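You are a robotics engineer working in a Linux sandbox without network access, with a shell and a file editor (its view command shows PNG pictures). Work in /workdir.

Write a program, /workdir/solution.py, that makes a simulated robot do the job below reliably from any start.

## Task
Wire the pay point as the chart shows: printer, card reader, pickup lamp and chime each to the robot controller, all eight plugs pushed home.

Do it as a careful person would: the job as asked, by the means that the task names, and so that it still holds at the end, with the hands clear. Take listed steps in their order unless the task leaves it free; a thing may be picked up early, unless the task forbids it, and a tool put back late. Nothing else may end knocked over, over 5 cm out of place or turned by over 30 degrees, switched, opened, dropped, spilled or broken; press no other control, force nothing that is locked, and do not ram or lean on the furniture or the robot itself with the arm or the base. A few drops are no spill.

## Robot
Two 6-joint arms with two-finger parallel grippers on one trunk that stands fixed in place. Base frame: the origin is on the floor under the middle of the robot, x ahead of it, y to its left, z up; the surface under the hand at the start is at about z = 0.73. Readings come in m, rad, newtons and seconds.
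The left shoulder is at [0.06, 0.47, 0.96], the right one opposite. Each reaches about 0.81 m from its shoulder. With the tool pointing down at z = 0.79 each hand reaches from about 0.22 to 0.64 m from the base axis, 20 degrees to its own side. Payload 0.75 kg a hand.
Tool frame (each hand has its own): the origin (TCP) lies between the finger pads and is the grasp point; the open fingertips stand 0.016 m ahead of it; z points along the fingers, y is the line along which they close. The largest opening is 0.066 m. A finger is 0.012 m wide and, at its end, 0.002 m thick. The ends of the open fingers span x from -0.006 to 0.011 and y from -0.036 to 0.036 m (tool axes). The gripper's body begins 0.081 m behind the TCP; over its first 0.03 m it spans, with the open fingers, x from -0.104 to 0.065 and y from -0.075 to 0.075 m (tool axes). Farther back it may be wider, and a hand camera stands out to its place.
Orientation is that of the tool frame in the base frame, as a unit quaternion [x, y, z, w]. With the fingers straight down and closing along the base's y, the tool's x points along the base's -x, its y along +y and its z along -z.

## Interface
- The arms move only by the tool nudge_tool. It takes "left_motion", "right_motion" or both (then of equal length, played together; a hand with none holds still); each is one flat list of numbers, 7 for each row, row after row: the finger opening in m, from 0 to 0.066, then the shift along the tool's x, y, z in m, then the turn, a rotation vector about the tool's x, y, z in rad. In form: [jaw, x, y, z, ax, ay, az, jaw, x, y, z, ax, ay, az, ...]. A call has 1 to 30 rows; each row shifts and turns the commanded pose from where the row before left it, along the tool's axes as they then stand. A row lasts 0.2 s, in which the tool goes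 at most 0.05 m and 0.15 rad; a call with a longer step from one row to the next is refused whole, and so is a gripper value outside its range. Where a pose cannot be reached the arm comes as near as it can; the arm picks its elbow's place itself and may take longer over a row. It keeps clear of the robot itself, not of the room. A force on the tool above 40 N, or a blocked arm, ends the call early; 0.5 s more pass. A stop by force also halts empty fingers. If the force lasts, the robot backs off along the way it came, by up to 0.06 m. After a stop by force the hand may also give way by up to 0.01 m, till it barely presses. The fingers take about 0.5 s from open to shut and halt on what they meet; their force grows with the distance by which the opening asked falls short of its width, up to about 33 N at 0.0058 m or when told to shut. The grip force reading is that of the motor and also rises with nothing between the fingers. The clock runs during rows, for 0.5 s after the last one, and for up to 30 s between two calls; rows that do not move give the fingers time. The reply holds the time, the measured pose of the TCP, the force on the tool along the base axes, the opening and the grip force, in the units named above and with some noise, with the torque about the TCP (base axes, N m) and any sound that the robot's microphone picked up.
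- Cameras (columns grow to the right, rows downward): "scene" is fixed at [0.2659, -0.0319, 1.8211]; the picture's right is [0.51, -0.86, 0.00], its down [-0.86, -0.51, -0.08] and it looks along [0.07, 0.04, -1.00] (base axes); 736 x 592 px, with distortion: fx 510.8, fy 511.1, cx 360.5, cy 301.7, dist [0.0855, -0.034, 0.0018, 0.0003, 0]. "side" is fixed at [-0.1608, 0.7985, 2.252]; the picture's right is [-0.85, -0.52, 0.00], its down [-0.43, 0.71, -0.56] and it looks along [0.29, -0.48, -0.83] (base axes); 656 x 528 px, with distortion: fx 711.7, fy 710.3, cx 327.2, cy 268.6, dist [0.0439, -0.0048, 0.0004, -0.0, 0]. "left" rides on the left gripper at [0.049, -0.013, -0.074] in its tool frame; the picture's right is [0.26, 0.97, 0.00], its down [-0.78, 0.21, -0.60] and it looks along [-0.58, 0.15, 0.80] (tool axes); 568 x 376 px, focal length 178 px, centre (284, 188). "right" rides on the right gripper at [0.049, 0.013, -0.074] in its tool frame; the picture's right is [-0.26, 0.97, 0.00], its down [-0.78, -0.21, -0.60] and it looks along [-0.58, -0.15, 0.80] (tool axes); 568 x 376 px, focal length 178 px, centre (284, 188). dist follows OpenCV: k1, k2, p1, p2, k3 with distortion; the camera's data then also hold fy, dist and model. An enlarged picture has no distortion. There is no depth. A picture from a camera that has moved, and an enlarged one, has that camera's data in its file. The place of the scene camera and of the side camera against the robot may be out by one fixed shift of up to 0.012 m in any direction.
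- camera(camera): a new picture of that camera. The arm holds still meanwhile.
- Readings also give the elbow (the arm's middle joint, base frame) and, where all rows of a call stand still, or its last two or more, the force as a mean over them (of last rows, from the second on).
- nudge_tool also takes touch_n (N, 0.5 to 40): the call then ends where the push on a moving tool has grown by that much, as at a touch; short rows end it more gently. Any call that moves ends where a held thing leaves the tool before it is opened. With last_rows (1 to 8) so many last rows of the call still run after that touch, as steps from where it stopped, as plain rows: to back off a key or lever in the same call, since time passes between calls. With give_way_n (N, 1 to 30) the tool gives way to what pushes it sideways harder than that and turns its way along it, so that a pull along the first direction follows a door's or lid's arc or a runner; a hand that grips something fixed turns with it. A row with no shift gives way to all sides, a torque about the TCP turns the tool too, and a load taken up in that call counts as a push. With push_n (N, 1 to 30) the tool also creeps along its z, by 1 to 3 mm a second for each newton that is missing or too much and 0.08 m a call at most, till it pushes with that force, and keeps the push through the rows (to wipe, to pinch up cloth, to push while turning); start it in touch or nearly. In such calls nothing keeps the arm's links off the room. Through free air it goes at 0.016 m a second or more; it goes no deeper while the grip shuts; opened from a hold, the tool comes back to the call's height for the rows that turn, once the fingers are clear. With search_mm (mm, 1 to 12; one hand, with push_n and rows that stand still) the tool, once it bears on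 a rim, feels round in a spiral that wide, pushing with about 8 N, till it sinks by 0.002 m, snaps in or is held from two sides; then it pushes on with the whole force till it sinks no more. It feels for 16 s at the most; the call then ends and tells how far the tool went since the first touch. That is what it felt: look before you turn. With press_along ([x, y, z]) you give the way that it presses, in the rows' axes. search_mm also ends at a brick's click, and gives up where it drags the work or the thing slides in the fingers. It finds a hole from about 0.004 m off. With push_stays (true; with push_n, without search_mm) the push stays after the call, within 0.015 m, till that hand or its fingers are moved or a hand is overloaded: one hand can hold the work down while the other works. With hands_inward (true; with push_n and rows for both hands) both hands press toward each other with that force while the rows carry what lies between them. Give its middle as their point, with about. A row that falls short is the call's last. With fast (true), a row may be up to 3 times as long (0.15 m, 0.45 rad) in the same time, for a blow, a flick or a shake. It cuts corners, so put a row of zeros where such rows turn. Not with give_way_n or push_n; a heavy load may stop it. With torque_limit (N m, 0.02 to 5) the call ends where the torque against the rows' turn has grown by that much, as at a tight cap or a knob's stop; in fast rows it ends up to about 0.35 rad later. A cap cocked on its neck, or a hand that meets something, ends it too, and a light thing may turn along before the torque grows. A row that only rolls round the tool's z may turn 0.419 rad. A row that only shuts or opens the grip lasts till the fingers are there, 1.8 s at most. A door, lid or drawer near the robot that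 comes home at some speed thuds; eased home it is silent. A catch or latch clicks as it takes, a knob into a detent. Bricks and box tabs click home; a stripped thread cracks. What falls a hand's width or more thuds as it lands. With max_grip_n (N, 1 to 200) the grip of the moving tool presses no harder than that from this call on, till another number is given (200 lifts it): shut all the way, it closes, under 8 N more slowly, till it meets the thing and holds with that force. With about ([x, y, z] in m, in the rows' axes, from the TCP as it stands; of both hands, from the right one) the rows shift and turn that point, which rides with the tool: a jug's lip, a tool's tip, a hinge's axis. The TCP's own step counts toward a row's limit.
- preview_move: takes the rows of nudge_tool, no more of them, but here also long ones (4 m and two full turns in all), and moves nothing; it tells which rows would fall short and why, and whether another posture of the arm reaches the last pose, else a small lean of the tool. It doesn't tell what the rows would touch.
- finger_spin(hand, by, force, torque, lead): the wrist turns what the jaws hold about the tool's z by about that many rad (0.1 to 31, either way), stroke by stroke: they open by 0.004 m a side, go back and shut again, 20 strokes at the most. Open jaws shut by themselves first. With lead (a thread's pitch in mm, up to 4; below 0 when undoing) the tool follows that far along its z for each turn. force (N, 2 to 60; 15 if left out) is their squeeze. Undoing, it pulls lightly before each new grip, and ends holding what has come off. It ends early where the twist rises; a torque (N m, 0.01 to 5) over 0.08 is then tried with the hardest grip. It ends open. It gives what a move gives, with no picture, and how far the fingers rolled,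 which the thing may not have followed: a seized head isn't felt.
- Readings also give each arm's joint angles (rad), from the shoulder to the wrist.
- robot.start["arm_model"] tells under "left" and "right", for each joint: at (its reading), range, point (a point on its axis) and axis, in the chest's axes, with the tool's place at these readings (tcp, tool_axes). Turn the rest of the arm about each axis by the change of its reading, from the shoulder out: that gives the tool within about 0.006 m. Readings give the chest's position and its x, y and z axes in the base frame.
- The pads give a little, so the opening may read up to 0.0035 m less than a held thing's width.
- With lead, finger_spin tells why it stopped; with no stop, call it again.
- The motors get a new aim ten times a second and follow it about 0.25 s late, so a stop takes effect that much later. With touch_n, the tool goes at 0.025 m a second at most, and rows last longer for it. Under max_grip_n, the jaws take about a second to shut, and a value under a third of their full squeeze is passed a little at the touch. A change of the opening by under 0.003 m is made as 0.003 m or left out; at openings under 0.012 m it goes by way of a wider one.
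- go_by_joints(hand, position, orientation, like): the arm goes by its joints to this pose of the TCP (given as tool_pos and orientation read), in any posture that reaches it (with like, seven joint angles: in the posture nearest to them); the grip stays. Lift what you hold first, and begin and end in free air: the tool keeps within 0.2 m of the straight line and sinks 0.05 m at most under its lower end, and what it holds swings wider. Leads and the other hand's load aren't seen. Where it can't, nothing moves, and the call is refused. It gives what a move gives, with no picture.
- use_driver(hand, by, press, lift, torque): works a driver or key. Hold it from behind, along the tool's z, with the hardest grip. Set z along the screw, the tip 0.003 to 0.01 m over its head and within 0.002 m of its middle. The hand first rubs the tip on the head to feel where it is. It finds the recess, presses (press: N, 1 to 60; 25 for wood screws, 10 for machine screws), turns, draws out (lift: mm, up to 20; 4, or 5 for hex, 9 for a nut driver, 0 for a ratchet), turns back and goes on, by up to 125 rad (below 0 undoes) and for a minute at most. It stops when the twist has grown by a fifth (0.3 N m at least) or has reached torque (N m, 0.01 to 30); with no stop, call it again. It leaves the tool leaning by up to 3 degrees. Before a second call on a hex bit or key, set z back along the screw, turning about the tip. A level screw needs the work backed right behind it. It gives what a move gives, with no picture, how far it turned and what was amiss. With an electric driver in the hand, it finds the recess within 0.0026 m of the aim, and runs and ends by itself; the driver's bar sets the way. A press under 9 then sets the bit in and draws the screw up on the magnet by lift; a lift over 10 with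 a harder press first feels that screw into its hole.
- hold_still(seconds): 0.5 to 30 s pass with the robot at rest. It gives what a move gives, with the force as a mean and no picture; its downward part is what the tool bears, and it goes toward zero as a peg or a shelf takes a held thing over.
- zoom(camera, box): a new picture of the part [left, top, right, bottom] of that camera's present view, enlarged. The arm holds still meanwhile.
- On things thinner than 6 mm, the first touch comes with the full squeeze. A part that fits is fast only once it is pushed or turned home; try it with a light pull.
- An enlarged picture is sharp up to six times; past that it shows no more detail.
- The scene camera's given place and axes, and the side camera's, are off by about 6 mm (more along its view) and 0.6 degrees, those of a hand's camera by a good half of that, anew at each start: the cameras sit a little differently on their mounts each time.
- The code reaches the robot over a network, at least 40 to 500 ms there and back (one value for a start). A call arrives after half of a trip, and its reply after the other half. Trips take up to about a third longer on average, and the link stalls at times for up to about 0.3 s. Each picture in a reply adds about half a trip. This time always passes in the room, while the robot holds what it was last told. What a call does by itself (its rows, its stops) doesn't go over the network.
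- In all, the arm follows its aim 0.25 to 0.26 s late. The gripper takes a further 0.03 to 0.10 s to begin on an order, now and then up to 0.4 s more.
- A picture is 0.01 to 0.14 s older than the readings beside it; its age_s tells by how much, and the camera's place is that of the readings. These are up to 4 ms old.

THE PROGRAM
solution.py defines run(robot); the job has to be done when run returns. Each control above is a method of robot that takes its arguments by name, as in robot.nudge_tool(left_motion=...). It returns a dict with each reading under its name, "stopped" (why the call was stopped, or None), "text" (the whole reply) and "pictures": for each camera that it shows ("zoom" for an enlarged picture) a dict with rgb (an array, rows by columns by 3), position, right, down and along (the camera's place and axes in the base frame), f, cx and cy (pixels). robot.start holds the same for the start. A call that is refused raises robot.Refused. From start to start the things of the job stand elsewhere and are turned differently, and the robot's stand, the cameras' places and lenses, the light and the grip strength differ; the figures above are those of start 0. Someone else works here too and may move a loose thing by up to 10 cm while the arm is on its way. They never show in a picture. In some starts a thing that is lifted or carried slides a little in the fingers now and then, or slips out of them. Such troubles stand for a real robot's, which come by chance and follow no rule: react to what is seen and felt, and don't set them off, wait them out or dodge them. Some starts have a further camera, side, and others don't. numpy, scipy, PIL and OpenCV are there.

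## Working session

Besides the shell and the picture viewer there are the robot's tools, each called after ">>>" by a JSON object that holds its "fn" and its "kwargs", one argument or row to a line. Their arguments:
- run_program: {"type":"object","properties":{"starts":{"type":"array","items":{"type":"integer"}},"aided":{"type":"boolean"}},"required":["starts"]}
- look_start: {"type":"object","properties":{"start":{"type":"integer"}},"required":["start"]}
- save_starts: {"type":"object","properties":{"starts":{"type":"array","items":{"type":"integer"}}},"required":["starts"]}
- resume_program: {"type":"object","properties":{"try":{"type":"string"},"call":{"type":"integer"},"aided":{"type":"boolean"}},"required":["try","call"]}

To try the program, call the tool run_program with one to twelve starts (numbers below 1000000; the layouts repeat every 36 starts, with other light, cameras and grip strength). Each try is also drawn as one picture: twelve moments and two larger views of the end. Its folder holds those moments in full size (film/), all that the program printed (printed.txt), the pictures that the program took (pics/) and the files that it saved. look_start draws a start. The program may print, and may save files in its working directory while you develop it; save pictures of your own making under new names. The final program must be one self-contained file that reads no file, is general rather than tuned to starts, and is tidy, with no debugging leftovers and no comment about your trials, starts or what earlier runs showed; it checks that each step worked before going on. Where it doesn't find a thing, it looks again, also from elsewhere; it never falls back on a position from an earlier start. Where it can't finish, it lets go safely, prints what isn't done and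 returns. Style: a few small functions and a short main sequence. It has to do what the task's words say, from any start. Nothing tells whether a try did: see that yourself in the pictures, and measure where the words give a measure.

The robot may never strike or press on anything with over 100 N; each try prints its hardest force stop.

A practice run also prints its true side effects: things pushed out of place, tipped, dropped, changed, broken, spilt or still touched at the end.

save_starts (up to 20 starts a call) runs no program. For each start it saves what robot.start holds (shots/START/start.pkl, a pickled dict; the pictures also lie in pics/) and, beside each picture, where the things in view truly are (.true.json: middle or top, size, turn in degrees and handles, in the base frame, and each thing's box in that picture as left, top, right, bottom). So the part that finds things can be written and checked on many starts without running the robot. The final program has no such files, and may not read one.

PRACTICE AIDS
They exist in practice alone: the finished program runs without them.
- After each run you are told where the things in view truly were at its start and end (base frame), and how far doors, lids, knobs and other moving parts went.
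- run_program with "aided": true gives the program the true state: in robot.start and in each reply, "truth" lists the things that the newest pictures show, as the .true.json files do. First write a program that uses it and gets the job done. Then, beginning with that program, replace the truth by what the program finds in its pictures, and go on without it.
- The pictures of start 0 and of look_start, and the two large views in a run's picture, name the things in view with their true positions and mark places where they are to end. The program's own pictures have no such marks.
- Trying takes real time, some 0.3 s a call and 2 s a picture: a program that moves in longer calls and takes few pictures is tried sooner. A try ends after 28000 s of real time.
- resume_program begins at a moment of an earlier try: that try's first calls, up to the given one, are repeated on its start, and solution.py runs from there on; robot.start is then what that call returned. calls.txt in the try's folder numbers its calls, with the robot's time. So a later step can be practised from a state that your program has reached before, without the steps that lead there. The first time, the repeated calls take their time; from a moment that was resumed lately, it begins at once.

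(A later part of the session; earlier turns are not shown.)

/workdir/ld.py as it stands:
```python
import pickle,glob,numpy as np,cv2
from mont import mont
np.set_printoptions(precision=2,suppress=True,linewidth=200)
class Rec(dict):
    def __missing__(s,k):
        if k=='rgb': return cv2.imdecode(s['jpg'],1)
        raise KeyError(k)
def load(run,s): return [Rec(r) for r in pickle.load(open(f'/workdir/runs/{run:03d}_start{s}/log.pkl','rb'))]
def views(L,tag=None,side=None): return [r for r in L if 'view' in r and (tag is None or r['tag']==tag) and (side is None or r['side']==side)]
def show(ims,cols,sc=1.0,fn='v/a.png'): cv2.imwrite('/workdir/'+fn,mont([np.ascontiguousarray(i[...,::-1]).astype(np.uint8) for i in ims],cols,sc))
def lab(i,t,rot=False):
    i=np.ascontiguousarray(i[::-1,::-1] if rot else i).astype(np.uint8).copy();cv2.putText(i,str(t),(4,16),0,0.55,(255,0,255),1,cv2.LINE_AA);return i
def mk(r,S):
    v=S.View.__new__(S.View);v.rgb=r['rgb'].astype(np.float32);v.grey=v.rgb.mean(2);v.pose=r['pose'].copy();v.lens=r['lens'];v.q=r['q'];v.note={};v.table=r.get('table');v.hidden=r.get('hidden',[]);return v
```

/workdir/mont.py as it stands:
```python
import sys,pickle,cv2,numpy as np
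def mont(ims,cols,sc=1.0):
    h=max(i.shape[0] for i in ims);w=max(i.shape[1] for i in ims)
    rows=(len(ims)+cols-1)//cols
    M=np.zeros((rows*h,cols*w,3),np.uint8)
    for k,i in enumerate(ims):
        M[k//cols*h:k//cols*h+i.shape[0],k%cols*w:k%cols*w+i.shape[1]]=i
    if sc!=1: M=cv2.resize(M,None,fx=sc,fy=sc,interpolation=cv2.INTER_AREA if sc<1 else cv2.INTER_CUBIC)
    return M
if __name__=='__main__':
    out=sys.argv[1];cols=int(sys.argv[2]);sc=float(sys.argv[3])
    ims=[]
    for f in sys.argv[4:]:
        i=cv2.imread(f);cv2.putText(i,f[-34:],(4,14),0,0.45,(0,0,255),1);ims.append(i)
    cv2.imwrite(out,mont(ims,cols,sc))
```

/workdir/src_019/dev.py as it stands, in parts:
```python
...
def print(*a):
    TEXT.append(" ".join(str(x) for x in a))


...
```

View /workdir/runs/020_start187/film.png

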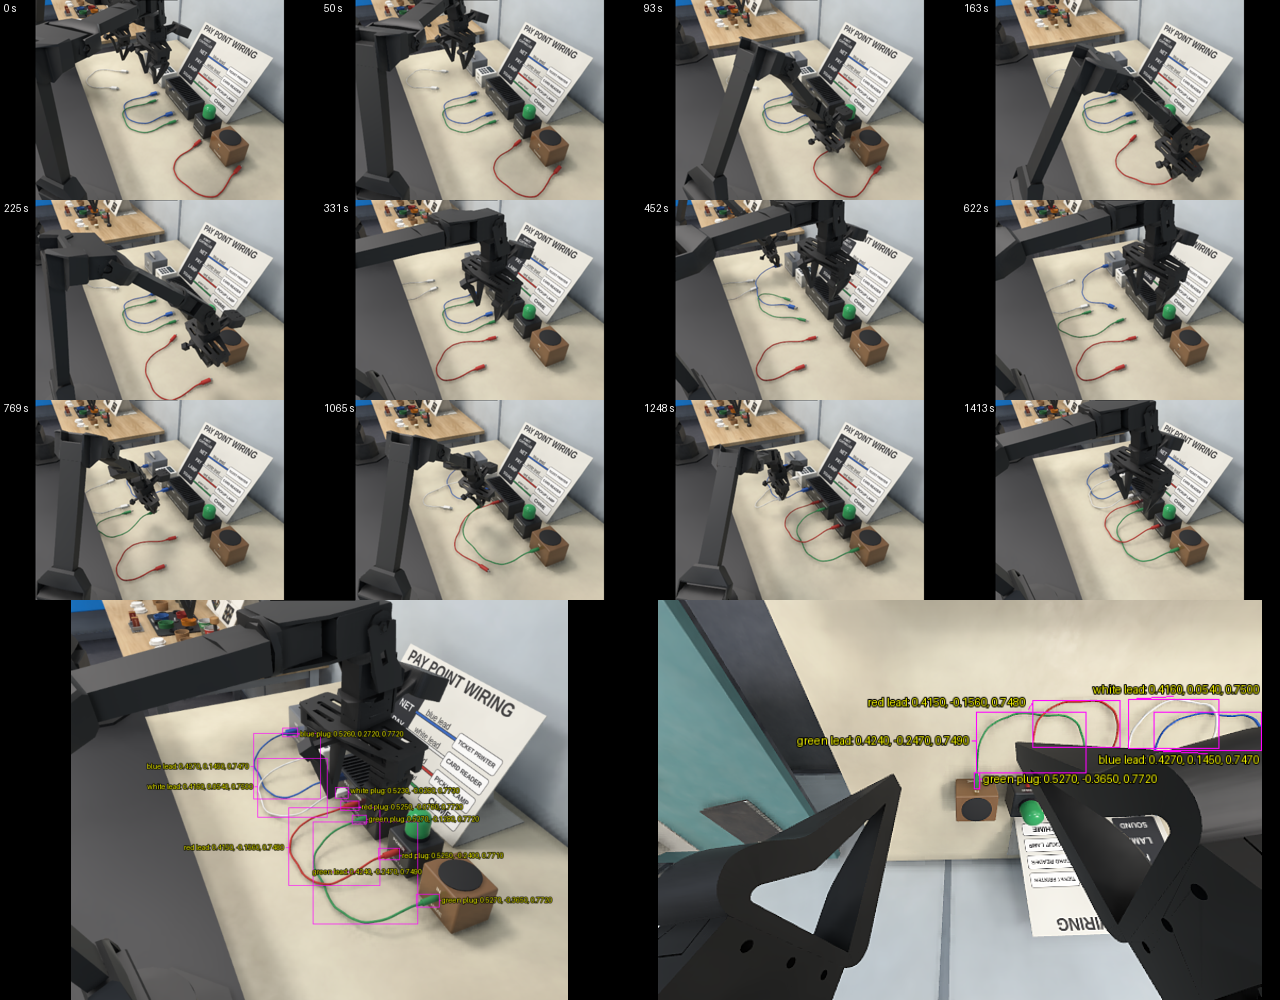

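```bash
cd /workdir && cat lg.sh; ./lg.sh 20 187 '.' 220 | tail -90
```

```text
#!/bin/bash
# lg.sh run start regex
sed -e "s/np.float64//g; s/array//g; s/'stops so far[^']*'//; s/'stopped in row[^']*'//; s/[(),']//g; s/  */ /g; s/\[ /[/g; s/ \]/]/g; s/\[\]//" runs/$(printf %03d $1)_start$2/log.txt | grep -E "${3:-.}" | cut -c1-${4:-200}
 looked n553 tip [-53.81 0.35 41.61] rot [8. -12. 4.] F [-1.2 -0.9 1.] w 11.4 slip [-0.7 1.2 -4.9]
 fit 557 red 1.00 [0. -0. 0.1 -0. -4.7 -0.3]
 locate right 557 True [0.45 -0.57 0.08] [-0.04 0.01 0.] 0.1s
 looked n557 tip [-13.46 3.9 2.33] rot [5. -8. 1.] F [-2.7 -1.9 0.8] w 11.4 slip [-0.7 1.2 -9.6]
 lined n559 tip [-3. 0.48 0.02] rot [-1. 2. 4.] F [-1.8 -1.1 0.1] w 11.4 slip [-0.7 1.2 -9.6]
 STOP 561 stopped in row 3 right hand: it sank and bears again or is held from two sides; the commanded pose is now t
 HEARD 561 nudge_tool [heard: snap]
 entered True n561 tip [8. 0.33 -0.19] rot [-5. 23. 6.] F [-1.7 -0.3 0.1] w 11.4 slip [-0.7 1.2 -9.6]
 lean 12 n562 tip [9.34 -0.05 -0.41] rot [-6. 1. 0.] F [-11. 0.4 3.6] w 11.4 slip [-0.7 1.2 -9.6]
 lean 17 n563 tip [9.38 -0.27 -0.43] rot [-2. 2. 0.] F [-17.1 -1.8 -0.9] w 11.4 slip [-0.7 1.2 -9.6]
 lean 0 n564 tip [9.03 0.11 -0.22] rot [5. 1. -1.] F [0.3 0.6 0.8] w 11.4 slip [-0.7 1.2 -9.6]
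 locate right 569 True [0.23 0.25 0.14] [-0.05 0.08 -0.] 0.1s
 fit 570 red 0.99 [1.7 0.3 0.7 0.7 -63.5 -4.]
 INSPECT n570 lamp POWER [-0.3 0.3 0.7 0.7 -63.5 -4.]
 locate right 573 True [-0.51 -0.39 0.84] [-0.04 -0.06 0.06] 0.2s
 locate right 575 True [0.04 0.18 -0.48] [0.06 -0.05 -0.08] 0.2s
 locate left 577 True [-0.06 0.07 0.44] [0.03 0.02 -0.05] 0.2s
 locate left 579 True [0. -0.14 -0.52] [0.01 -0.03 0.06] 0.1s
SURVEY n579 b: g: w:-195 58 -36 r:
PILE r>g w>b rest 0.00
===== relay n579 t1209 right white -195 58 -36 -130 26 0 tilt 10
 locate right 584 True [0.3 -0.52 -0.39] [-0.05 0.09 0.14] 0.1s
 fit 585 white 1.00 [-1. -0.2 2.7 13.7 58.7 -1.1]
 locate right 587 True [-0.11 -0.21 -0.03] [0.03 0.04 -0.03] 0.1s
 fit 588 white 1.00 [0.2 0.5 -0.2 27.8 -15.6 3.2]
 pinched n591 miss [1.38 -2.15 -0.81] w 15.9 grip 32.2
 locate right 603 True [-0.2 0.25 0.64] [-0.02 -0.04 -0.06] 0.2s
 locate right 605 True [0.11 0.37 -0.33] [0.03 -0.02 -0.02] 0.2s
 locate left 607 True [-0.04 0.12 0.78] [-0.03 0.09 -0.03] 0.2s
 locate left 609 True [-0. -0.15 -0.6] [0.05 -0.08 0.01] 0.2s
SURVEY n609 b: g: w:-129 25 -19 r:
PILE r>g w>b rest 0.00
===== plug_in n609 t1262 right white -129 25 -19 controller PAY tilt 32 q [0.9 1.04 0.89 -0.54 0.89 1.19]
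 locate right 614 True [0.35 -0.82 -0.6] [0.02 0. 0.1] 0.1s
 fit 615 white 1.00 [-1.8 0.6 2.3 13.5 35.5 -12.5]
 locate right 617 True [0.02 -0.14 0.08] [0.03 0.01 0.] 0.1s
 fit 618 white 1.00 [0.4 0. -0.5 20.1 -21.6 6.3]
 pinched n622 miss [0.09 0.99 0.53] w 15.9 grip 32.8
 fit 628 white 0.87 [0.1 0.1 1.3 1.3 -12.3 7.1]
 locate right 628 True [-0.21 0.18 -0.05] [-0. -0.02 -0.03] 0.1s
 looked n628 tip [-159.1 10.3 37.34] rot [7. -12. -339.] F [0.6 3. -1.5] w 15.9 slip [0.1 1.3 -12.3]
 locate right 630 True [-0.01 -0.43 -0.21] [0.01 0.01 0.04] 0.1s
 fit 631 white 1.00 [-0.4 0. 0.4 0.1 -20.5 0.]
 locate right 631 True [-0.04 0.06 -0.05] [0.01 -0.01 -0.01] 0.1s
 looked n631 tip [-57.46 -1.39 40.52] rot [-8. -11. -2.] F [-0.5 -0.4 -1.3] w 15.9 slip [-0.3 1.7 -32.8]
 fit 635 white 1.00 [-0.1 0. -0.1 0.1 5.7 -0.]
 locate right 635 True [0.31 -0.33 0.06] [0.03 0.01 -0.02] 0.1s
 looked n635 tip [-14.99 3.53 2.42] rot [9. 4. 5.] F [-2.4 -3.8 -0.4] w 15.9 slip [-0.4 1.6 -27.2]
 lined n637 tip [-3.14 0.59 -0.12] rot [-0. 0. -1.] F [-2.8 -3.5 1.] w 15.9 slip [-0.4 1.6 -27.2]
 fit 640 white 0.70 [-0.2 0. 1.2 -0. -55.5 -0.7]
 fit 640 white 0.79 [-1. 0.2 2.4 3.8 -94.1 -5.4]
 fit 640 white 0.88 [-1. 0.2 2.4 16.3 -98.3 -7.]
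 locate right 640 True [0.34 -0.46 0.25] [-0. 0.04 -0.04] 0.1s
 looked n640 tip [4.22 0.61 1.75] rot [7. -52. 16.] F [-13.3 -3.1 7.4] w 15.9 slip [-1.5 3.9 -125.4]
 entered True n640 tip [4.22 0.61 1.75] rot [7. -52. 16.] F [-13.3 -3.1 7.4] w 15.9 slip [-1.5 3.9 -125.4]
 lean 4 n641 tip [6. 0.39 2.17] rot [8. -10. 1.] F [-6. -4.9 -3.7] w 15.9 slip [-1.5 3.9 -125.4]
 lean 4 n642 tip [5.97 0.34 1.79] rot [-5. 5. 4.] F [-7.2 -2.8 1.6] w 15.9 slip [-1.5 3.9 -125.4]
 HEARD 643 nudge_tool [heard: snap]
 lean 7 n643 tip [7.52 0.47 1.85] rot [-4. -5. 2.] F [-5.4 1.9 7.9] w 15.9 slip [-1.5 3.9 -125.4]
 lean 12 n644 tip [7.74 -0.07 2.03] rot [-4. -1. -1.] F [-12.9 -2.3 -3.4] w 15.9 slip [-1.5 3.9 -125.4]
 lean 17 n645 tip [8.07 -0.31 1.47] rot [-5. -1. 2.] F [-21.5 -5.6 1.9] w 15.9 slip [-1.5 3.9 -125.4]
 lean 0 n646 tip [7.77 0.38 1.58] rot [2. 1. -3.] F [-1.7 0.4 4.5] w 15.9 slip [-1.5 3.9 -125.4]
 locate right 652 True [-0.05 0.2 -0.02] [-0.06 0.02 0.01] 0.2s
 fit 653 white 0.94 [0.3 0.1 0.9 28.6 37.1 106.1]
 INSPECT n653 controller PAY [-1.7 0.1 0.9 28.6 37.1 106.1]
 locate right 657 True [-0.3 1.76 0.35] [0.02 -0. -0.12] 0.1s
 fit 658 green 1.00 [2.9 -0. -0.3 0.4 -66.1 4.2]
 INSPECT n658 chime IN [0.9 -0. -0.3 0.4 -66.1 4.2]
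 locate right 661 True [0.23 -0.33 -0.3] [0.01 0.01 0.06] 0.2s
 fit 662 red 1.00 [1.7 0.2 0.6 -1.5 -59.4 -4.]
 INSPECT n662 lamp POWER [-0.3 0.2 0.6 -1.5 -59.4 -4.]
 locate right 664 True [0.21 -0.53 0.39] [-0.03 0.03 0.02] 0.2s
 fit 665 green 0.99 [2.2 0.4 0.8 -1.2 -23.6 -0.8]
 INSPECT n665 controller SOUND [0.2 0.4 0.8 -1.2 -23.6 -0.8]
 locate right 667 True [0.35 -0.37 -0.13] [-0.01 -0. 0.02] 0.2s
 fit 668 red 1.00 [2.3 0.2 0.4 -4.1 -42.1 0.7]
 INSPECT n668 controller LAMP [0.3 0.2 0.4 -4.1 -42.1 0.7]
 locate right 672 True [-0.34 -0.42 -0.08] [-0. -0.03 0.02] 0.2s
 fit 673 white 0.96 [0.4 -0.2 1.3 32.5 29.4 107.5]
 INSPECT n673 controller PAY [-1.6 -0.2 1.3 32.5 29.4 107.5]
 locate left 679 True [0.61 1.57 -0.41] [-0.09 0.06 -0.01] 0.3s
 fit 680 blue 0.99 [1.9 0.1 1.2 -13.8 -16.6 -7.3]
 INSPECT n680 controller NET [-0.1 0.1 1.2 -13.8 -16.6 -7.3]
 locate left 683 True [-0.21 -0.69 0.05] [0.03 -0.05 -0.03] 0.1s
 fit 684 white 0.98 [1.6 0.1 0.8 -18.2 -4.6 -2.8]
 INSPECT n684 reader DATA [-0.4 0.1 0.8 -18.2 -4.6 -2.8]
 locate left 686 True [-0.18 -0.54 -0.02] [-0.01 0. 0.02] 0.2s
 fit 687 blue 0.84 [2.5 0.6 -0.4 43.7 -22.7 3.7]
 INSPECT n687 printer NET [0.5 0.6 -0.4 43.7 -22.7 3.7]
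All eight plugs are home.
```

```bash
cd /workdir && cat src/d_arm.py; cat src/dev.py src/dev2.py
```

```text
# ---------------------------------------------------------------- the arms

# Where the cameras first look for the row, in the base frame; its true place is found from the lettering.
ROW_GUESS = np.array([0.55, -0.04, 0.73])
# What an arm learns about itself, with the spread it starts from.
JOINT, ROW, MOUNT, SLACK = slice(0, 6), slice(6, 12), slice(12, 18), slice(18, 24)
SPREAD = np.r_[[0.05] * 6, 0.04, 0.08, 0.01, 0.002, 0.002, 0.03, [0.005] * 3, [0.006] * 3, [0.0008] * 3, [0.003] * 3]
# How far a joint's command can turn back before friction lets the joint follow (rad).
PLAY = np.array([0.02, 0.03, 0.025, 0.02, 0.02, 0.02])
STIFFNESS = np.array([90, 230, 220, 50, 115, 40])
OPEN = 0.066


def hand_pose(place, heading, tilt):
    """The tool with its fingers leaning by tilt from straight down toward heading."""
    return frame(place, Z * heading) @ frame(turn=Y * (np.pi - tilt))


def finger(side, jaw, length=14):
    """The wedge at a finger's end, in the tool's frame."""
    corners = np.array([corner for d in (0, length) for corner in (
        [7.5 + 0.18 * d, 0.09 * d, 16 - d], [7.5 + 0.19 * d, 1.6 + 0.47 * d, 16 - d], [-2.55 - 0.34 * d, 0.09 * d, 16 - d])])
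    return (corners * MM + Y * jaw / 2) * [1, side, 1]


def fit_fingers(view, mount):
    """The shift of the camera on the hand that puts the open fingers where they show, or None."""
    def edges(shift):
        view.pose = frame(shift) @ mount
        points, normals = map(np.concatenate, zip(*(outline(view, finger(side, OPEN), np.eye(4), 80) for side in (-1, 1))))
        return points[points[:, 2] > 0.003], normals[points[:, 2] > 0.003]

    light = np.minimum(cv2.GaussianBlur(view.grey, (0, 0), 1), np.median(view.grey[:100]))
    soft, (points, normals) = cv2.GaussianBlur(light, (0, 0), 3), edges(np.zeros(3))
    shifts = np.mgrid[-16:17, -16:17, -16:17].reshape(3, -1).T[::2] * MM
    pixels = view.project(points - shifts[:, None])
    shift = shifts[(sample(soft, pixels + 4 * normals) - sample(soft, pixels - 4 * normals)).sum(1).argmax()]
    for reach in (10, 6, 3):
        points, normals = edges(shift)
        pixels, steps = view.project(points), np.arange(-reach, reach + 0.1, 0.5)
        along, strength = strongest(np.gradient(sample(light, pixels[:, None] + normals[:, None] * steps[:, None]), axis=1), steps)
        good, pixels = (strength > 4) & view.sees(points), pixels + normals * along[:, None]

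        def errors(trial):
            return ((view.project(points, frame(trial) @ mount) - pixels) * normals).sum(1)[good] * 6 / reach

        shift = estimate(errors, shift, np.eye(3) * 0.005 ** 2)[0]
    return shift if (abs(errors(shift)) < 2).sum() > 0.6 * len(points) else None


class Arm:
    """One arm with its camera. It moves in the row's frame and learns how its readings err."""
    USED = [0, 1, 3, 4, 5, 6]

    def __init__(self, robot, side, faces):
        self.robot, self.side, self.faces, self.sign = robot, side, faces, 1 if side == "left" else -1
        start, model = robot.start, robot.start["arm_model"][side]
        chest = frame(start["chest position"], Rotation.from_matrix(np.transpose(start["chest axes"])).as_rotvec())
        self.zero, self.limits = np.array(model["at"])[self.USED], np.array(model["range"])[self.USED]
        self.points = carry(chest, np.array(model["point"])[self.USED])
        self.axes = np.array(model["axis"])[self.USED] @ chest[:3, :3].T
        self.axes /= norm(self.axes, axis=1)[:, None]
        self.rest = chest @ frame(model["tcp"], Rotation.from_matrix(np.transpose(model["tool_axes"])).as_rotvec())
        self.belief, self.cov = np.zeros(len(SPREAD)), np.diag(SPREAD ** 2)
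        self.jaw, self.heard, self.table = OPEN, set(), None
        self.read(start)
        self.mount = inv(self.chain(self.q)[0]) @ View(start["pictures"][side]).pose
        self.located_at = self.q

    @property
    def middle(self):
        """Where the robot's middle is along the row."""
        return -ROW_GUESS[1] - self.belief[ROW][1]

    def chain(self, q):
        """The tool's pose in the base frame as the motors have it, and its Jacobian."""
        pose, axes, points = np.eye(4), np.empty((6, 3)), np.empty((6, 3))
        for i, (axis, point, angle) in enumerate(zip(self.axes, self.points, q - self.zero)):
            axes[i], points[i] = pose[:3, :3] @ axis, carry(pose, point)
            joint = frame(turn=axis * angle)
            joint[:3, 3] = point - joint[:3, :3] @ point
            pose = pose @ joint
        pose = pose @ self.rest
        return pose, np.r_[np.cross(axes, pose[:3, 3] - points).T, axes.T]

    def unchain(self, pose, q):
        """The joint angles near q that give this pose in the base frame, or None."""
        for _ in range(40):
            now, jacobian = self.chain(q)
            error = (step(now, pose).reshape(2, 3) @ now[:3, :3].T).ravel()
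            if abs(error).max() < 1e-5:
                return q
            change = np.linalg.solve(jacobian.T @ jacobian + 1e-6 * np.eye(6), jacobian.T @ error)
            q = q + change * min(1, 0.3 / abs(change).max())
        return None

    def tool(self, q=None, belief=None):
        """Where the tool truly is."""
        q, belief = self.q if q is None else q, self.belief if belief is None else belief
        return inv(frame(ROW_GUESS) @ offset(belief[ROW])) @ self.chain(q + belief[JOINT])[0] @ offset(belief[SLACK])

    def eye(self, q=None, belief=None):
        belief = self.belief if belief is None else belief
        return self.tool(q, belief) @ offset(belief[MOUNT]) @ self.mount

    def joints(self, pose):
        """The joint angles, with the wrist bent the usual way, that truly put the tool at pose, or None."""
        target = frame(ROW_GUESS) @ offset(self.belief[ROW]) @ pose @ inv(offset(self.belief[SLACK]))
        q = self.unchain(target, np.array([0.7, 0.4, 1.8, 0, 0.9, 0.7]))
        if q is None:
            return None
        if q[4] < 0:
            q = q + [0, 0, 0, np.pi, -2 * q[4], np.pi]
        q = (q - self.belief[JOINT] + np.pi) % (2 * np.pi) - np.pi
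        return q if ((q > self.limits[:, 0] + 0.02) & (q < self.limits[:, 1] - 0.02)).all() else None

    def read(self, reply):
        def reading(name):
            return np.array(reply[f"{self.side}_{name}"])

        q = reading("joint angles")[self.USED]
        pose, jacobian = self.chain(q)
        miss = step(pose, frame(reading("tool_pos"), Rotation.from_quat(reading("orientation")).as_rotvec()))
        weights = np.r_[[1 / 0.0001] * 3, [1 / 0.001] * 3]
        rows = np.r_[jacobian * weights[:, None], np.eye(6) / 0.0008]
        self.q = q + np.linalg.lstsq(rows, np.r_[(miss.reshape(2, 3) @ pose[:3, :3].T).ravel() * weights, [0] * 6], rcond=None)[0]
        self.width, self.wrench, self.reply = float(reading("width")), np.r_[reading("ft_force"), reading("torque")], reply

    def play(self, path, **options):
        """Shifts the command as the tool would move through these joint angles; False if it was stopped."""
        poses = [self.chain(q)[0] for q in [self.q, *path]]
        rows = [[self.jaw, *step(a, b)] for a, b in zip(poses, poses[1:])]
        for first in range(0, len(rows), 30):
            motion = {f"{self.side}_motion": np.ravel(rows[first:first + 30]).tolist()}
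            try:
                self.read(self.robot.nudge_tool(**motion, **options))
            except self.robot.Refused as refusal:
                raise Trouble(f"a move was refused: {refusal}")
            self.heard.update(sound for sound in ("snap", "pop") if sound in self.reply["text"])
            if self.reply["stopped"]:
                return False
        return True

    def glide(self, goal, stride=0.035, rest=1):
        """Takes the tool along a straight line toward these joint angles. Friction may leave it short."""
        start, end = self.chain(self.q)[0][:3, 3], self.chain(goal)[0][:3, 3]
        turn = abs(goal - self.q)
        path = []
        count = int(max(norm(end - start), (turn.sum() + turn[3:].max()) / 7.5, turn.sum() / 3.8 * (stride > 0.02)) / stride) + 1
        for share in np.arange(1, count + 1) / count:
            q = self.q + (goal - self.q) * share
            for _ in range(3):
                pose, jacobian = self.chain(q)
                arm, miss = jacobian[:3, :3], start + (end - start) * share - pose[:3, 3]
                q[:3] += np.linalg.solve(arm.T @ arm + 1e-3 * np.eye(3), arm.T @ miss)
            path.append(q)
        if not self.play(path + path[-1:] * rest):
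            raise Trouble(f"the {self.side} hand was stopped: {self.reply['stopped']}")

    def angles(self, pose):
        q = self.joints(pose)
        if q is None:
            raise Trouble(f"the {self.side} hand cannot reach {pose[:3, 3].round(2)}")
        return q

    def go(self, pose, stride=0.035):
        """Moves through free air to about pose, or nearer the middle of its range if that suits the arm ill."""
        ease = np.array([-0.12, self.middle + 0.22 * self.sign, pose[2, 3]]) - pose[:3, 3]
        for _ in range(10):
            goal = self.joints(pose)
            if goal is not None and goal[2] > 0.35 and goal[4] > 0.18:
                break
            pose = frame(0.01 * ease / norm(ease)) @ pose
        goal = self.angles(pose)
        for _ in range(3):
            self.glide(goal, stride)
            if norm((self.tool() - pose)[:3, 3]) < 0.008:
                break

    def senses(self, pose, way):
        """The sense in which each joint turns as the tool comes to pose along way."""
        return np.where(self.angles(pose) > self.angles(frame(-0.01 * way) @ pose), 1, -1)

    def near(self, pose, short, stride=0.02):
        """Moves to pose but for this share of each joint's play, so that no joint will have to turn back."""
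        self.glide(self.angles(pose) - short * PLAY, stride)

    def press(self, pose, force, point):
        """Bends the soft joints so that the tool, once at pose, pushes with just this force through point."""
        axes = offset(self.belief[ROW])[:3, :3]
        wrench = np.r_[axes @ force, axes @ np.cross(point - self.tool()[:3, 3], force)]
        torques = self.chain(self.q + self.belief[JOINT])[1].T @ wrench + self.chain(self.q)[1].T @ self.wrench
        self.glide(self.angles(pose) + torques / STIFFNESS, 0.004, 3)

    def grip(self, jaw, **options):
        self.jaw = jaw
        self.play([self.q] * 3, **options)

    def look(self, point, times):
        """A picture round a point, enlarged so many times."""
        whole = View(self.robot.start["pictures"][self.side])
        size = np.array(whole.grey.shape[::-1])
        half = size / times / 2
        middle = np.clip(whole.project(point, self.eye()), half, size - half)
        box = np.r_[middle - half, middle + half].round().astype(int).tolist()
        view = View(self.robot.zoom(camera=self.side, box=box)["pictures"]["zoom"])
        q = self.unchain(view.pose @ inv(self.mount), self.q)
        view.q = self.q if q is None else q
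        view.pose, view.table = self.eye(view.q), self.table
        view.hidden = [carry(self.tool(view.q), finger(side, self.width + 0.001, 75)) for side in (-self.sign, self.sign)]
        return view

    def find_fingers(self):
        """Learns how the camera sits on the hand from the outline of the open fingers."""
        self.grip(OPEN)
        view = self.look(carry(self.tool(), Z * 0.012), 2.3)
        self.mount = inv(self.chain(self.q)[0]) @ self.chain(view.q)[0] @ self.mount
        self.table = np.median(view.rgb[:len(view.rgb) // 3].reshape(-1, 3), 0)
        shift = fit_fingers(view, self.mount)
        if shift is not None:
            self.belief[MOUNT][:3] = shift
            self.cov[MOUNT, MOUNT] = np.diag(np.r_[[0.0002] * 3, [0.006] * 3] ** 2)
        return shift is not None

    def locate(self, view):
        """Corrects the belief by the lettering in a picture; False if too little of it shows."""
        keep = np.ones(len(SPREAD))
        keep[SLACK] = np.exp(-norm(view.q - self.located_at) / 0.5)
        mean, cov = self.belief * keep, self.cov * np.outer(keep, keep) + np.diag(SPREAD ** 2 * (1.01 - keep ** 2) * (np.arange(24) >= 18))

        def fit(found, noise, guess):
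            result = estimate(lambda b: (view.project(found[:, :3], self.eye(view.q, b)) - found[:, 3:]).ravel() / noise, mean, cov, guess)
            view.pose = self.eye(view.q, result[0])
            return result

        lost = self.cov[ROW, ROW][1, 1] > 0.04 ** 2
        afar = norm(view.q - self.located_at) > 0.3
        best, known = (0, []), self.eye(view.q, mean)
        middle = np.array([0, known[1, 3], 0.04])
        for scale, roll in [(s, r) for s in (0.85, 1, 1.18) for r in (-0.07, 0, 0.07)] if lost else [(1, 0)] * int(afar):
            view.pose = frame(middle, X * roll) @ frame((known[:3, 3] - middle) * scale - known[:3, 3]) @ known
            best = max(best, self.faces.search(view, (150, 60) if lost else (20, 20)), key=lambda result: result[0])
        view.pose, belief = known, mean
        if len(best[1]) >= 2:
            belief = fit(best[1], 6, mean)[0]
        for reach in (3, 1.2, 0.8):
            found = self.faces.match(view, reach)
            if len(found) < (15 if lost else 3 if afar else 1):
                view.pose = self.eye(view.q)
                return False
            belief, spread = fit(found, 0.5, belief)
        self.belief, self.cov, self.located_at = belief, spread, view.q
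        return True


import pickle, time
np.set_printoptions(precision=2, suppress=True, linewidth=200)
LOG = []
TEXT = []
say = print
def print(*a):
    TEXT.append(" ".join(str(x) for x in a))


class Spy:
    def __init__(s, robot):
        s.robot, s.start, s.Refused, s.n, s.truth = robot, robot.start, robot.Refused, 0, robot.start.get("truth")

    def __getattr__(s, name):
        def call(**k):
            r = getattr(s.robot, name)(**k)
            s.n += 1
            if r.get("truth"): s.truth = r["truth"]
            LOG.append(dict(n=s.n, call=name, args=k, reply={a: b for a, b in r.items() if a != "pictures"}))
            if r.get("stopped"): print("   STOP", s.n, r["stopped"][:110])
            h = [l for l in r["text"].split("\n") if l.startswith("heard")]
            if h: print("   HEARD", s.n, name, h)
            return r
        return call


def note(**k):
    LOG.append(k)


_look = Arm.look
def look(self, point, times, tag=""):
    tag = ("again" if 0.19 < abs(point[1] - self.middle) < 0.25 else "survey") if times == 1.8 else tag
    v = _look(self, point, times)
    note(view=self.robot.n, tag=tag, side=self.side, jpg=cv2.imencode('.jpg', v.rgb.astype(np.uint8), [cv2.IMWRITE_JPEG_QUALITY, 97, cv2.IMWRITE_JPEG_SAMPLING_FACTOR, cv2.IMWRITE_JPEG_SAMPLING_FACTOR_444])[1], lens=v.lens, q=v.q, pose=v.pose, tool=self.tool(v.q), belief=self.belief.copy(), cov=self.cov.copy(), mount=self.mount, width=self.width, hidden=v.hidden, table=v.table, truth=self.robot.truth)
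    v.note = LOG[-1]
    return v
Arm.look = look
_locate = Arm.locate
def locate(self, v):
    before = v.pose; t = time.time()
    ok = _locate(self, v)
    d = step(self.tool(v.q), before @ inv(offset(self.belief[MOUNT]) @ self.mount))
    print("   locate", self.side, self.robot.n, ok, d[:3] * 1000, np.degrees(d[3:]), "%.1fs" % (time.time() - t))
    v.note.update(pose=v.pose, tool=self.tool(v.q), belief=self.belief.copy(), ok=ok)
    return ok
Arm.locate = locate


main = run
def run(robot):
    import traceback
    try:
        main(Spy(robot))
    except Exception:
        say(traceback.format_exc()[-600:]); print(traceback.format_exc())
    say(*[t for t in TEXT if t.startswith(("All eight", "Not plugged", "Nothing"))], sum(t.startswith("=====") for t in TEXT), "steps", sum(t.startswith("Starting") for t in TEXT), "troubles")
    pickle.dump(LOG, open("log.pkl", "wb"))
    open("log.txt", "w").write("\n".join(TEXT) + "\n")


def wrap(obj, name, after=None, before=None):
    f = getattr(obj, name) if obj else globals()[name]
    def g(*a, **k):
        if before: before(*a, **k)
        r = f(*a, **k)
        if after: after(r, *a, **k)
        return r
    if obj: setattr(obj, name, g)
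    else: globals()[name] = g

def P(p): return "None" if p is None else "(%d %d %d)" % (p[0, 3] * 1000, p[1, 3] * 1000, np.degrees(heading(p)))

def state(i, tag):
    a = i.arm
    print("  %s n%d tip" % (tag, a.robot.n), i.tip() * 1000, "rot", step(i.home, a.tool() @ i.held)[3:].round(3) * 1000, "F", a.wrench[:3], "w %.1f" % (a.width * 1000), "slip", (step(i.first, i.held) * 1000)[[0, 2, 4]].round(1))

def _fit(r, view, lead, pose, spread):
    n = getattr(view, "note", None)
    if n is not None:
        n.setdefault("fits", []).append((lead.colour, pose, spread, r[0], float(r[1])))
        if view.lens[0, 0] > 500: print("   fit", n.get("view"), lead.colour, "%.2f" % r[1], (step(pose, r[0]) * 1000).round(1))
wrap(None, "fit_plug", _fit)
wrap(None, "pinch", lambda r, a, pose: print("  pinched n%d" % a.robot.n, "miss", (a.tool() - pose)[:3, 3] * 1000, "w %.1f" % (a.width * 1000), "grip", a.reply[a.side + "_grip_force"]))
wrap(Insertion, "line_up", lambda r, i: state(i, "lined"))
wrap(Insertion, "enter", lambda r, i: state(i, "entered %s" % r))
wrap(Insertion, "lean", lambda r, i, d, f: state(i, "lean %d" % f))
wrap(Insertion, "look", lambda r, i, **k: state(i, "looked"))
T = lambda a: "n%d t%d %s" % (a.robot.n, a.reply["time_s"], a.side)
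for _n in ("plug_in", "push_again"):
    wrap(None, _n, before=lambda a, lead, plug, tilt, s, _n=_n: print("=====", _n, T(a), lead.colour, P(plug), s, "tilt %d" % np.degrees(tilt), "q", a.joints(astride(lead, home(s), tilt))))
wrap(None, "relay", before=lambda a, lead, plug, tilt, s: print("===== relay", T(a), lead.colour, P(plug), P(s), "tilt %d" % np.degrees(tilt)))
wrap(None, "tug", before=lambda a, pose, shift: print("===== tug", T(a), P(pose), shift))
wrap(Wiring, "draw_out", before=lambda w, lead, s: print("DRAW", s, P(w.loose.get(s))))
wrap(Wiring, "share_out", lambda r, w: print("PILE", *sorted(a.colour[0] + ">" + b.colour[0] for a, b in w.forecast.pile), "rest %.2f" % w.forecast.rest(w.forecast.layout, w.forecast.pile)))
wrap(None, "inspect", lambda r, a, lead, s: print("  INSPECT n%d" % a.robot.n, s, None if r is None else (step(home(s), r) * 1000).round(1)))
wrap(Wiring, "survey", lambda r, w: print("SURVEY n%d" % w.arms[0].robot.n, " ".join(l.colour[0] + ":" + "".join(P(p) + "C" * w.scene.covered(l, p) for p in w.scene.plugs[l]) for l in LEADS)))
wrap(None, "calibrate", lambda r, a: print("CAL", a.side, "row", (ROW_GUESS + a.belief[ROW][:3]) * 1000, "mount", a.belief[MOUNT][:3] * 1000))
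```

```bash
cd /workdir && cat t8.py; python t8.py 20 187 630 675 4; ./lg.sh 20 196 '.' 200 | sed -n '/plug_in n503/,/=====.*n568/p'
```

```text
# t8.py run start first last [cols] : hand pictures with the fitted plugs
from ld import *
import core as S,sys
from core import *
run,s,a,b=map(int,sys.argv[1:5]);cols=int(sys.argv[5]) if len(sys.argv)>5 else 3
only=len(sys.argv)>6
L=load(run,s);ims=[]
for r in views(L):
    if not a<=r['view']<=b or (only and 'fits' not in r): continue
    v=mk(r,S);i=r['rgb'].copy()
    for c,p0,sp,P,q in r.get('fits',[]):
        lead=[l for l in LEADS if l.colour==c][0]
        for part in(lead.body,lead.tip):
            for u in v.project(carry(P,outline(v,part,P,40)[0])):
                if abs(u).max()<2000: cv2.circle(i,tuple((u*16).round().astype(int).tolist()),12,(255,0,255),-1,cv2.LINE_AA,4)
    ims.append(lab(i,(r['view'],r['side'],r['tag'],[round(f[4],2) for f in r.get('fits',[])][:4]),1))
show(ims[:cols*4],cols,min(1,1500/568/cols))
===== plug_in n503 t1234 right white -127 15 -21 controller PAY tilt 38 q [0.92 1.07 0.89 -0.73 0.92 1.23]
 locate right 507 True [0.66 -1.05 -0.46] [0.04 0.06 0.15] 0.2s
 fit 508 white 1.00 [-1.6 1.7 1.9 55.1 0.9 54.1]
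 locate right 510 True [-0.11 -0.24 -0.39] [-0.02 -0.04 0.04] 0.1s
 fit 511 white 0.99 [-0.2 -0.1 0. 4.1 3.2 0.2]
 pinched n514 miss [0.31 -1.27 0.59] w 15.9 grip 27.8
 fit 520 white 0.88 [1.3 0.1 0.7 -0.3 -10.4 -0.6]
 locate right 520 True [0.39 0.23 -0.03] [-0.04 0.07 -0.02] 0.1s
 looked n520 tip [-154.25 -1.12 35.92] rot [5. -19. -316.] F [1.4 3.5 -1.] w 15.9 slip [1.3 0.7 -10.4]
 locate right 522 True [-0.43 0.03 -0.08] [-0. -0.05 -0.03] 0.2s
 fit 523 white 0.84 [-0.4 0. 0.2 0. -9.3 -0.2]
 fit 523 white 0.90 [-1.2 0.1 0.5 0.4 -0.6 -2.6]
 fit 523 white 0.90 [-1.4 0.2 0.5 0.4 2.2 -3.8]
 fit 523 white 0.90 [-1.4 0.1 0.5 1.2 1.7 -4.3]
 locate right 523 True [-0.13 0.09 -0.03] [0.01 -0.01 -0.02] 0.1s
 looked n523 tip [-59.11 -2.83 37.74] rot [-6. 7. -6.] F [-0.5 -1.5 -1.2] w 15.9 slip [1. 0.9 -19.8]
 fit 527 white 0.93 [-0.1 0. -0. 0.1 5.3 -0.2]
 locate right 527 True [-0.09 -0.37 -0.48] [0. -0.02 -0.06] 0.1s
 looked n527 tip [-14.91 2.5 2.82] rot [3. -2. 3.] F [-3. -4.2 1.] w 15.9 slip [0.9 0.9 -14.5]
 lined n529 tip [-2.85 0.5 -0.24] rot [2. 7. 2.] F [-3.3 -2.8 1.7] w 15.9 slip [0.9 0.9 -14.5]
 entered False n530 tip [-0.72 3.35 -1.45] rot [-3. 6. 6.] F [-6.5 -3.8 1.8] w 15.9 slip [0.9 0.9 -14.5]
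 locate right 534 True [0.12 0.08 0.5] [-0.01 0.04 0.05] 0.2s
 fit 535 white 0.88 [-0.2 0. 0.1 -0. -4.2 -0.2]
 locate right 535 True [-0.05 -0.01 -0.01] [-0.01 -0.02 -0.01] 0.1s
 looked n535 tip [-55.64 0.52 41.6] rot [2. -10. 4.] F [1.9 3. -1.9] w 15.9 slip [0.7 0.9 -18.7]
 fit 539 white 0.97 [0. 0. -0. 0. 7.1 -0.2]
 locate right 539 True [-0.09 -0.14 -0.51] [0.01 -0.02 -0.05] 0.1s
 looked n539 tip [-15.28 4.01 2.69] rot [6. 2. 9.] F [-2.1 -3. 0.3] w 15.9 slip [0.7 0.9 -11.6]
 lined n541 tip [-3.82 0.21 -0.09] rot [1. 4. -2.] F [-1.8 -2.8 0.6] w 15.9 slip [0.7 0.9 -11.6]
 fit 544 white 0.93 [-0.1 0. 0.7 0.1 -30. -0.4]
 locate right 544 True [0.4 0.62 0.16] [-0.04 0.02 -0.05] 0.1s
 looked n544 tip [3.5 0.36 0.76] rot [-12. -4. 31.] F [-9.4 -3.5 -4.] w 15.9 slip [0.6 1.6 -41.6]
 entered True n544 tip [3.5 0.36 0.76] rot [-12. -4. 31.] F [-9.4 -3.5 -4.] w 15.9 slip [0.6 1.6 -41.6]
 lean 4 n545 tip [3.75 -0.03 1.33] rot [-1. 6. 3.] F [-6. -1.7 0.5] w 15.9 slip [0.6 1.6 -41.6]
 lean 7 n546 tip [3.86 0.21 1.13] rot [-2. 6. -1.] F [-10.3 -2.4 3.7] w 15.9 slip [0.6 1.6 -41.6]
 lean 10 n547 tip [3.64 0.45 1.13] rot [2. -0. -9.] F [-11.3 -1.7 1.4] w 15.9 slip [0.6 1.6 -41.6]
 lean 13 n548 tip [3.97 0.85 0.99] rot [-3. -3. -3.] F [-15.8 -2.4 3.4] w 15.9 slip [0.6 1.6 -41.6]
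 HEARD 549 nudge_tool [heard: snap]
 lean 16 n549 tip [8.3 0.07 0.8] rot [4. -7. 4.] F [-11.2 4.8 -1.8] w 15.9 slip [0.6 1.6 -41.6]
 lean 12 n550 tip [8.41 -0.13 0.86] rot [4. -5. 3.] F [-10.6 -0.1 -2.9] w 15.9 slip [0.6 1.6 -41.6]
 lean 17 n551 tip [8.64 0.97 0.96] rot [6. 7. -3.] F [-22.9 -5. 2.] w 15.9 slip [0.6 1.6 -41.6]
 lean 0 n552 tip [8.39 -1.17 1.11] rot [-3. 2. -0.] F [-0.5 3.2 6.6] w 15.9 slip [0.6 1.6 -41.6]
 locate right 558 True [-0.45 0.14 0.61] [0.08 -0. -0.07] 0.1s
 fit 559 white 0.99 [0.1 -0.4 1.6 17.9 44. 108.5]
 INSPECT n559 controller PAY [-1.9 -0.4 1.6 17.9 44. 108.5]
 locate right 562 True [-0.13 -0.01 1.26] [-0.01 0.06 0.02] 0.2s
 locate right 564 True [0.04 0.37 -0.86] [-0.03 -0.07 0.03] 0.2s
 locate left 566 True [0.05 0. 0.48] [-0.01 0.04 0.01] 0.2s
 locate left 568 True [0.08 -0.07 -0.41] [0. -0.03 0.01] 0.1s
SURVEY n568 b:-161 242 30 g: w: r:
PILE r>g w>b rest 0.00
===== plug_in n568 t1368 left blue -161 242 30 printer NET tilt 22 q [0.46 0.61 1.71 -0.33 0.54 0.69]
```

View /workdir/v/a.png

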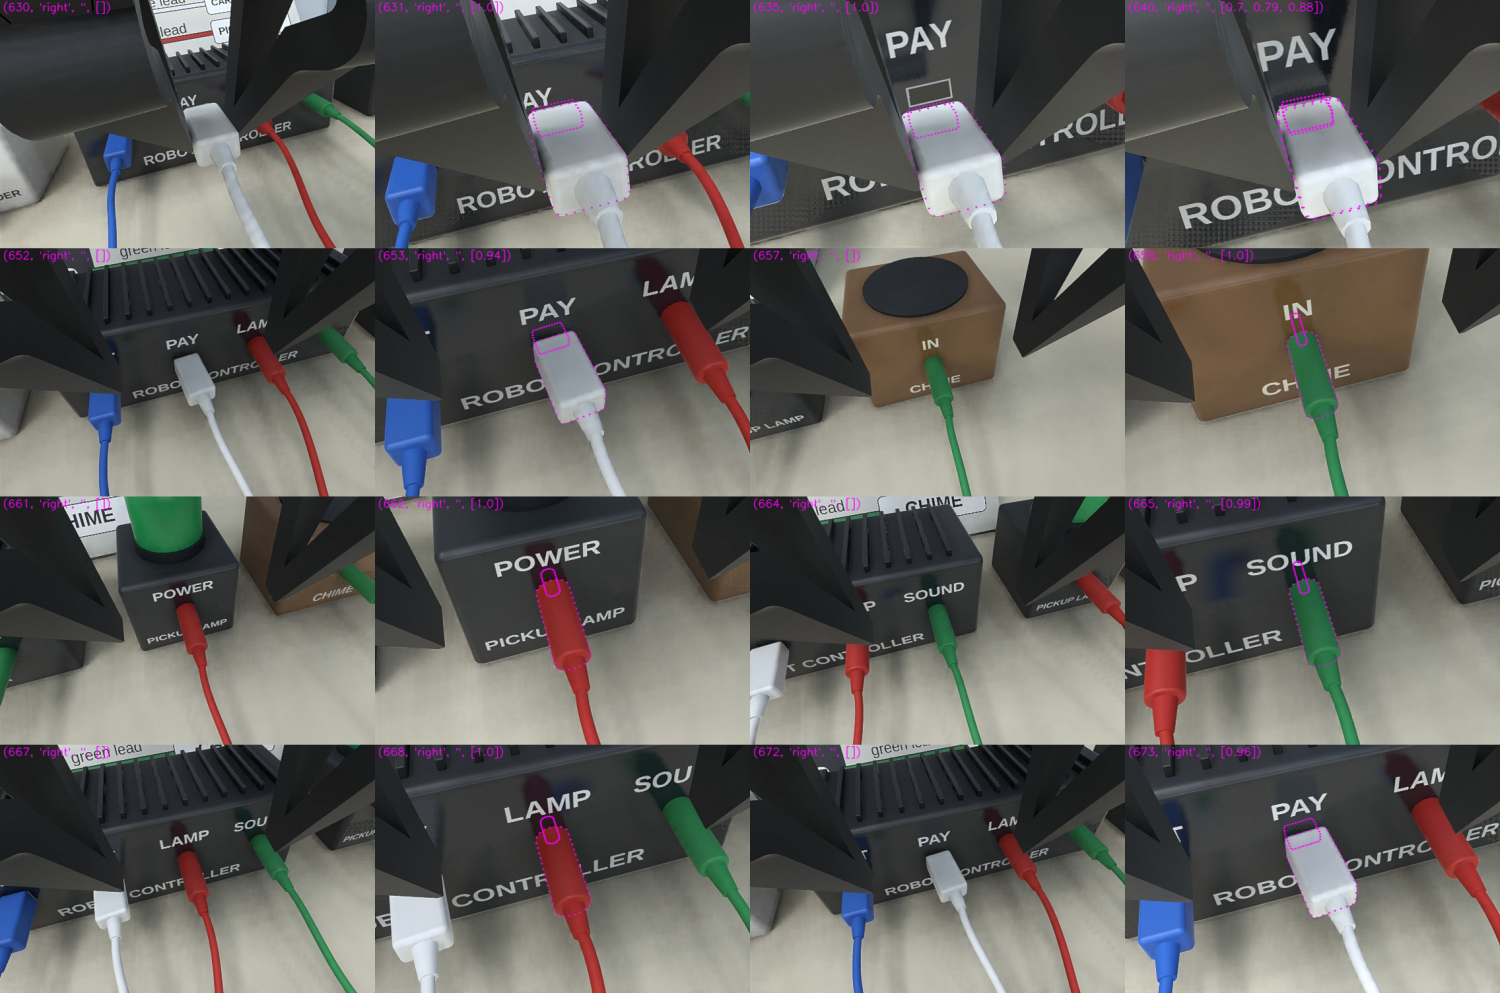

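```bash
cd /workdir && ls runs/020_start187 runs/020_start187/film | head -40; python - <<'E'
from PIL import Image
import glob
ims=[]
for s in (187,196,181,201):
    f=sorted(glob.glob(f'runs/020_start{s}/film/*'))
    print(f[-3:])
E
python t8.py 20 196 545 570 3
```

```text
runs/020_start187:
calls.txt
film
film.png
log.pkl
log.txt
pics
printed.txt
solution.py

runs/020_start187/film:
00_0s.png
01_50s.png
02_93s.png
03_163s.png
04_225s.png
05_331s.png
06_452s.png
07_622s.png
08_769s.png
09_1065s.png
10_1248s.png
11_1413s.png
['runs/020_start187/film/09_1065s.png', 'runs/020_start187/film/10_1248s.png', 'runs/020_start187/film/11_1413s.png']
['runs/020_start196/film/09_1048s.png', 'runs/020_start196/film/10_1363s.png', 'runs/020_start196/film/11_1510s.png']
['runs/020_start181/film/09_1076s.png', 'runs/020_start181/film/10_1259s.png', 'runs/020_start181/film/11_1469s.png']
['runs/020_start201/film/09_1133s.png', 'runs/020_start201/film/10_1258s.png', 'runs/020_start201/film/11_1458s.png']
```

View /workdir/v/a.png

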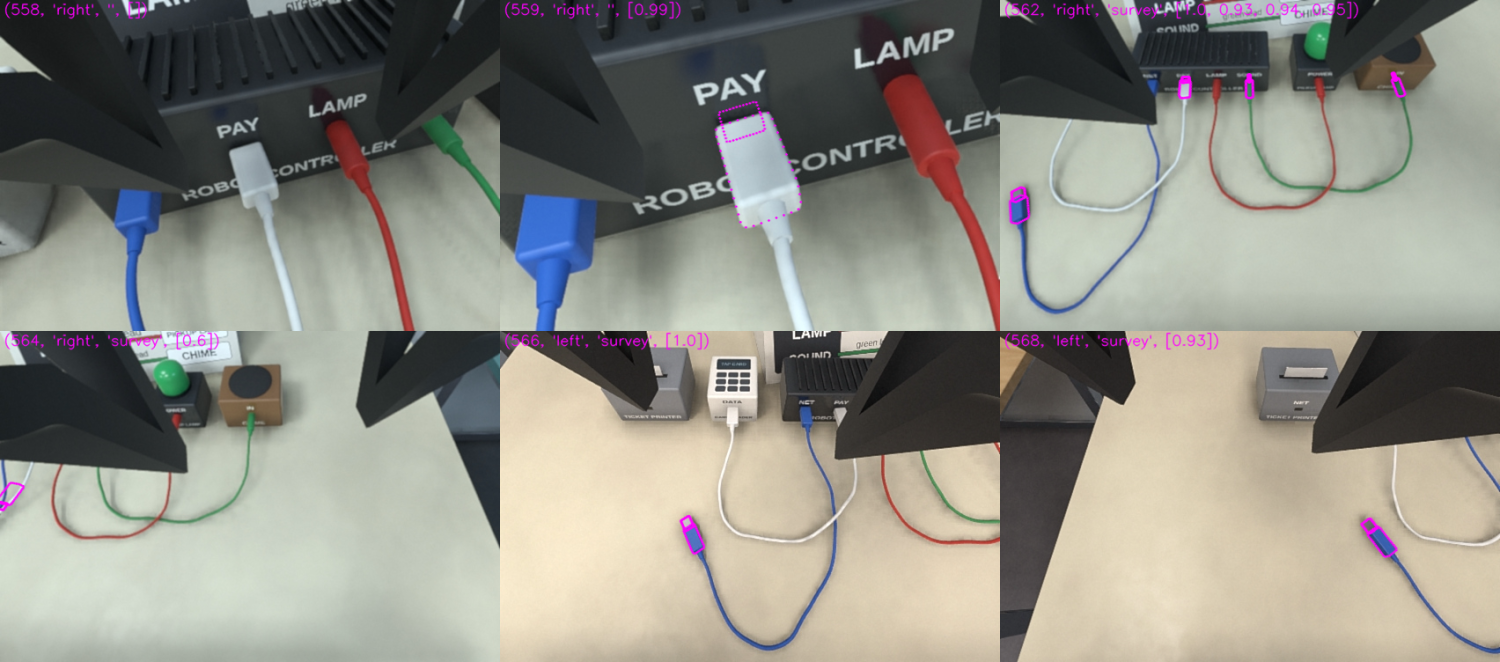

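```bash
cd /workdir && cat ld.py; cat t30.py | head -60
```

```text
import pickle,glob,numpy as np,cv2
from mont import mont
np.set_printoptions(precision=2,suppress=True,linewidth=200)
class Rec(dict):
    def __missing__(s,k):
        if k=='rgb': return cv2.imdecode(s['jpg'],1)
        raise KeyError(k)
def load(run,s): return [Rec(r) for r in pickle.load(open(f'/workdir/runs/{run:03d}_start{s}/log.pkl','rb'))]
def views(L,tag=None,side=None): return [r for r in L if 'view' in r and (tag is None or r['tag']==tag) and (side is None or r['side']==side)]
def show(ims,cols,sc=1.0,fn='v/a.png'): cv2.imwrite('/workdir/'+fn,mont([np.ascontiguousarray(i[...,::-1]).astype(np.uint8) for i in ims],cols,sc))
def lab(i,t,rot=False):
    i=np.ascontiguousarray(i[::-1,::-1] if rot else i).astype(np.uint8).copy();cv2.putText(i,str(t),(4,16),0,0.55,(255,0,255),1,cv2.LINE_AA);return i
def mk(r,S):
    v=S.View.__new__(S.View);v.rgb=r['rgb'].astype(np.float32);v.grey=v.rgb.mean(2);v.pose=r['pose'].copy();v.lens=r['lens'];v.q=r['q'];v.note={};v.table=r.get('table');v.hidden=r.get('hidden',[]);return v
import re,glob,sys,numpy as np,collections,geo
np.set_printoptions(precision=2,suppress=True,linewidth=200)
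num=lambda s:np.array(s.split(),float)
R=[];E={}
for f in sorted(sum([glob.glob('runs/%03d_*/log.txt'%int(r)) for r in sys.argv[1].split(',')],[])):
    force=None;s=int(f.split('start')[1].split('/')[0])
    for l in open(f):
        if l.startswith('====='): force=0 if 'plug_in' in l else None
        m=re.search(r'lean (\d+)',l)
        if m and force is not None: force=max(force,int(m.group(1)))
        m=re.search(r'INSPECT n\d+ (\w+ \w+) \[([^\]]*)\]',l)
        if m:
            v=num(m.group(2));E[s,m.group(1)]=v
            if force is not None: R.append((m.group(1),force,v[0],v[4],v[5]));force=None
for k in sorted({r[0] for r in R}):
    T=np.array([r[1:] for r in R if r[0]==k]);firm=T[:,0]>=10
    A=np.c_[np.ones(len(T)),~firm,abs(T[:,3])/100];c=np.linalg.lstsq(A,T[:,1],rcond=None)[0]
    print('%-17s'%k,'firm',firm.sum(),np.percentile(T[firm,1],[0,50,100]),'soft',(~firm).sum(),np.percentile(T[~firm,1],[0,50,100]) if (~firm).any() else '','fit',c,'res %.2f'%(T[:,1]-A@c).std())
for key in [(147,'controller PAY'),(150,'reader DATA'),(153,'controller PAY'),(155,'reader DATA'),(156,'reader DATA'),(156,'controller PAY'),(159,'reader DATA'),(159,'printer NET'),(152,'controller NET'),(173,'controller NET'),(158,'lamp POWER')]: print(key,E[key][[0,4,5]])
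for k in ('controller PAY','reader DATA','controller NET'): print(k,np.sort([v[0] for (s,n),v in E.items() if n==k and 143<s<180]))
print(np.array(geo.start(0)['arm_model']['left']['range']))
```

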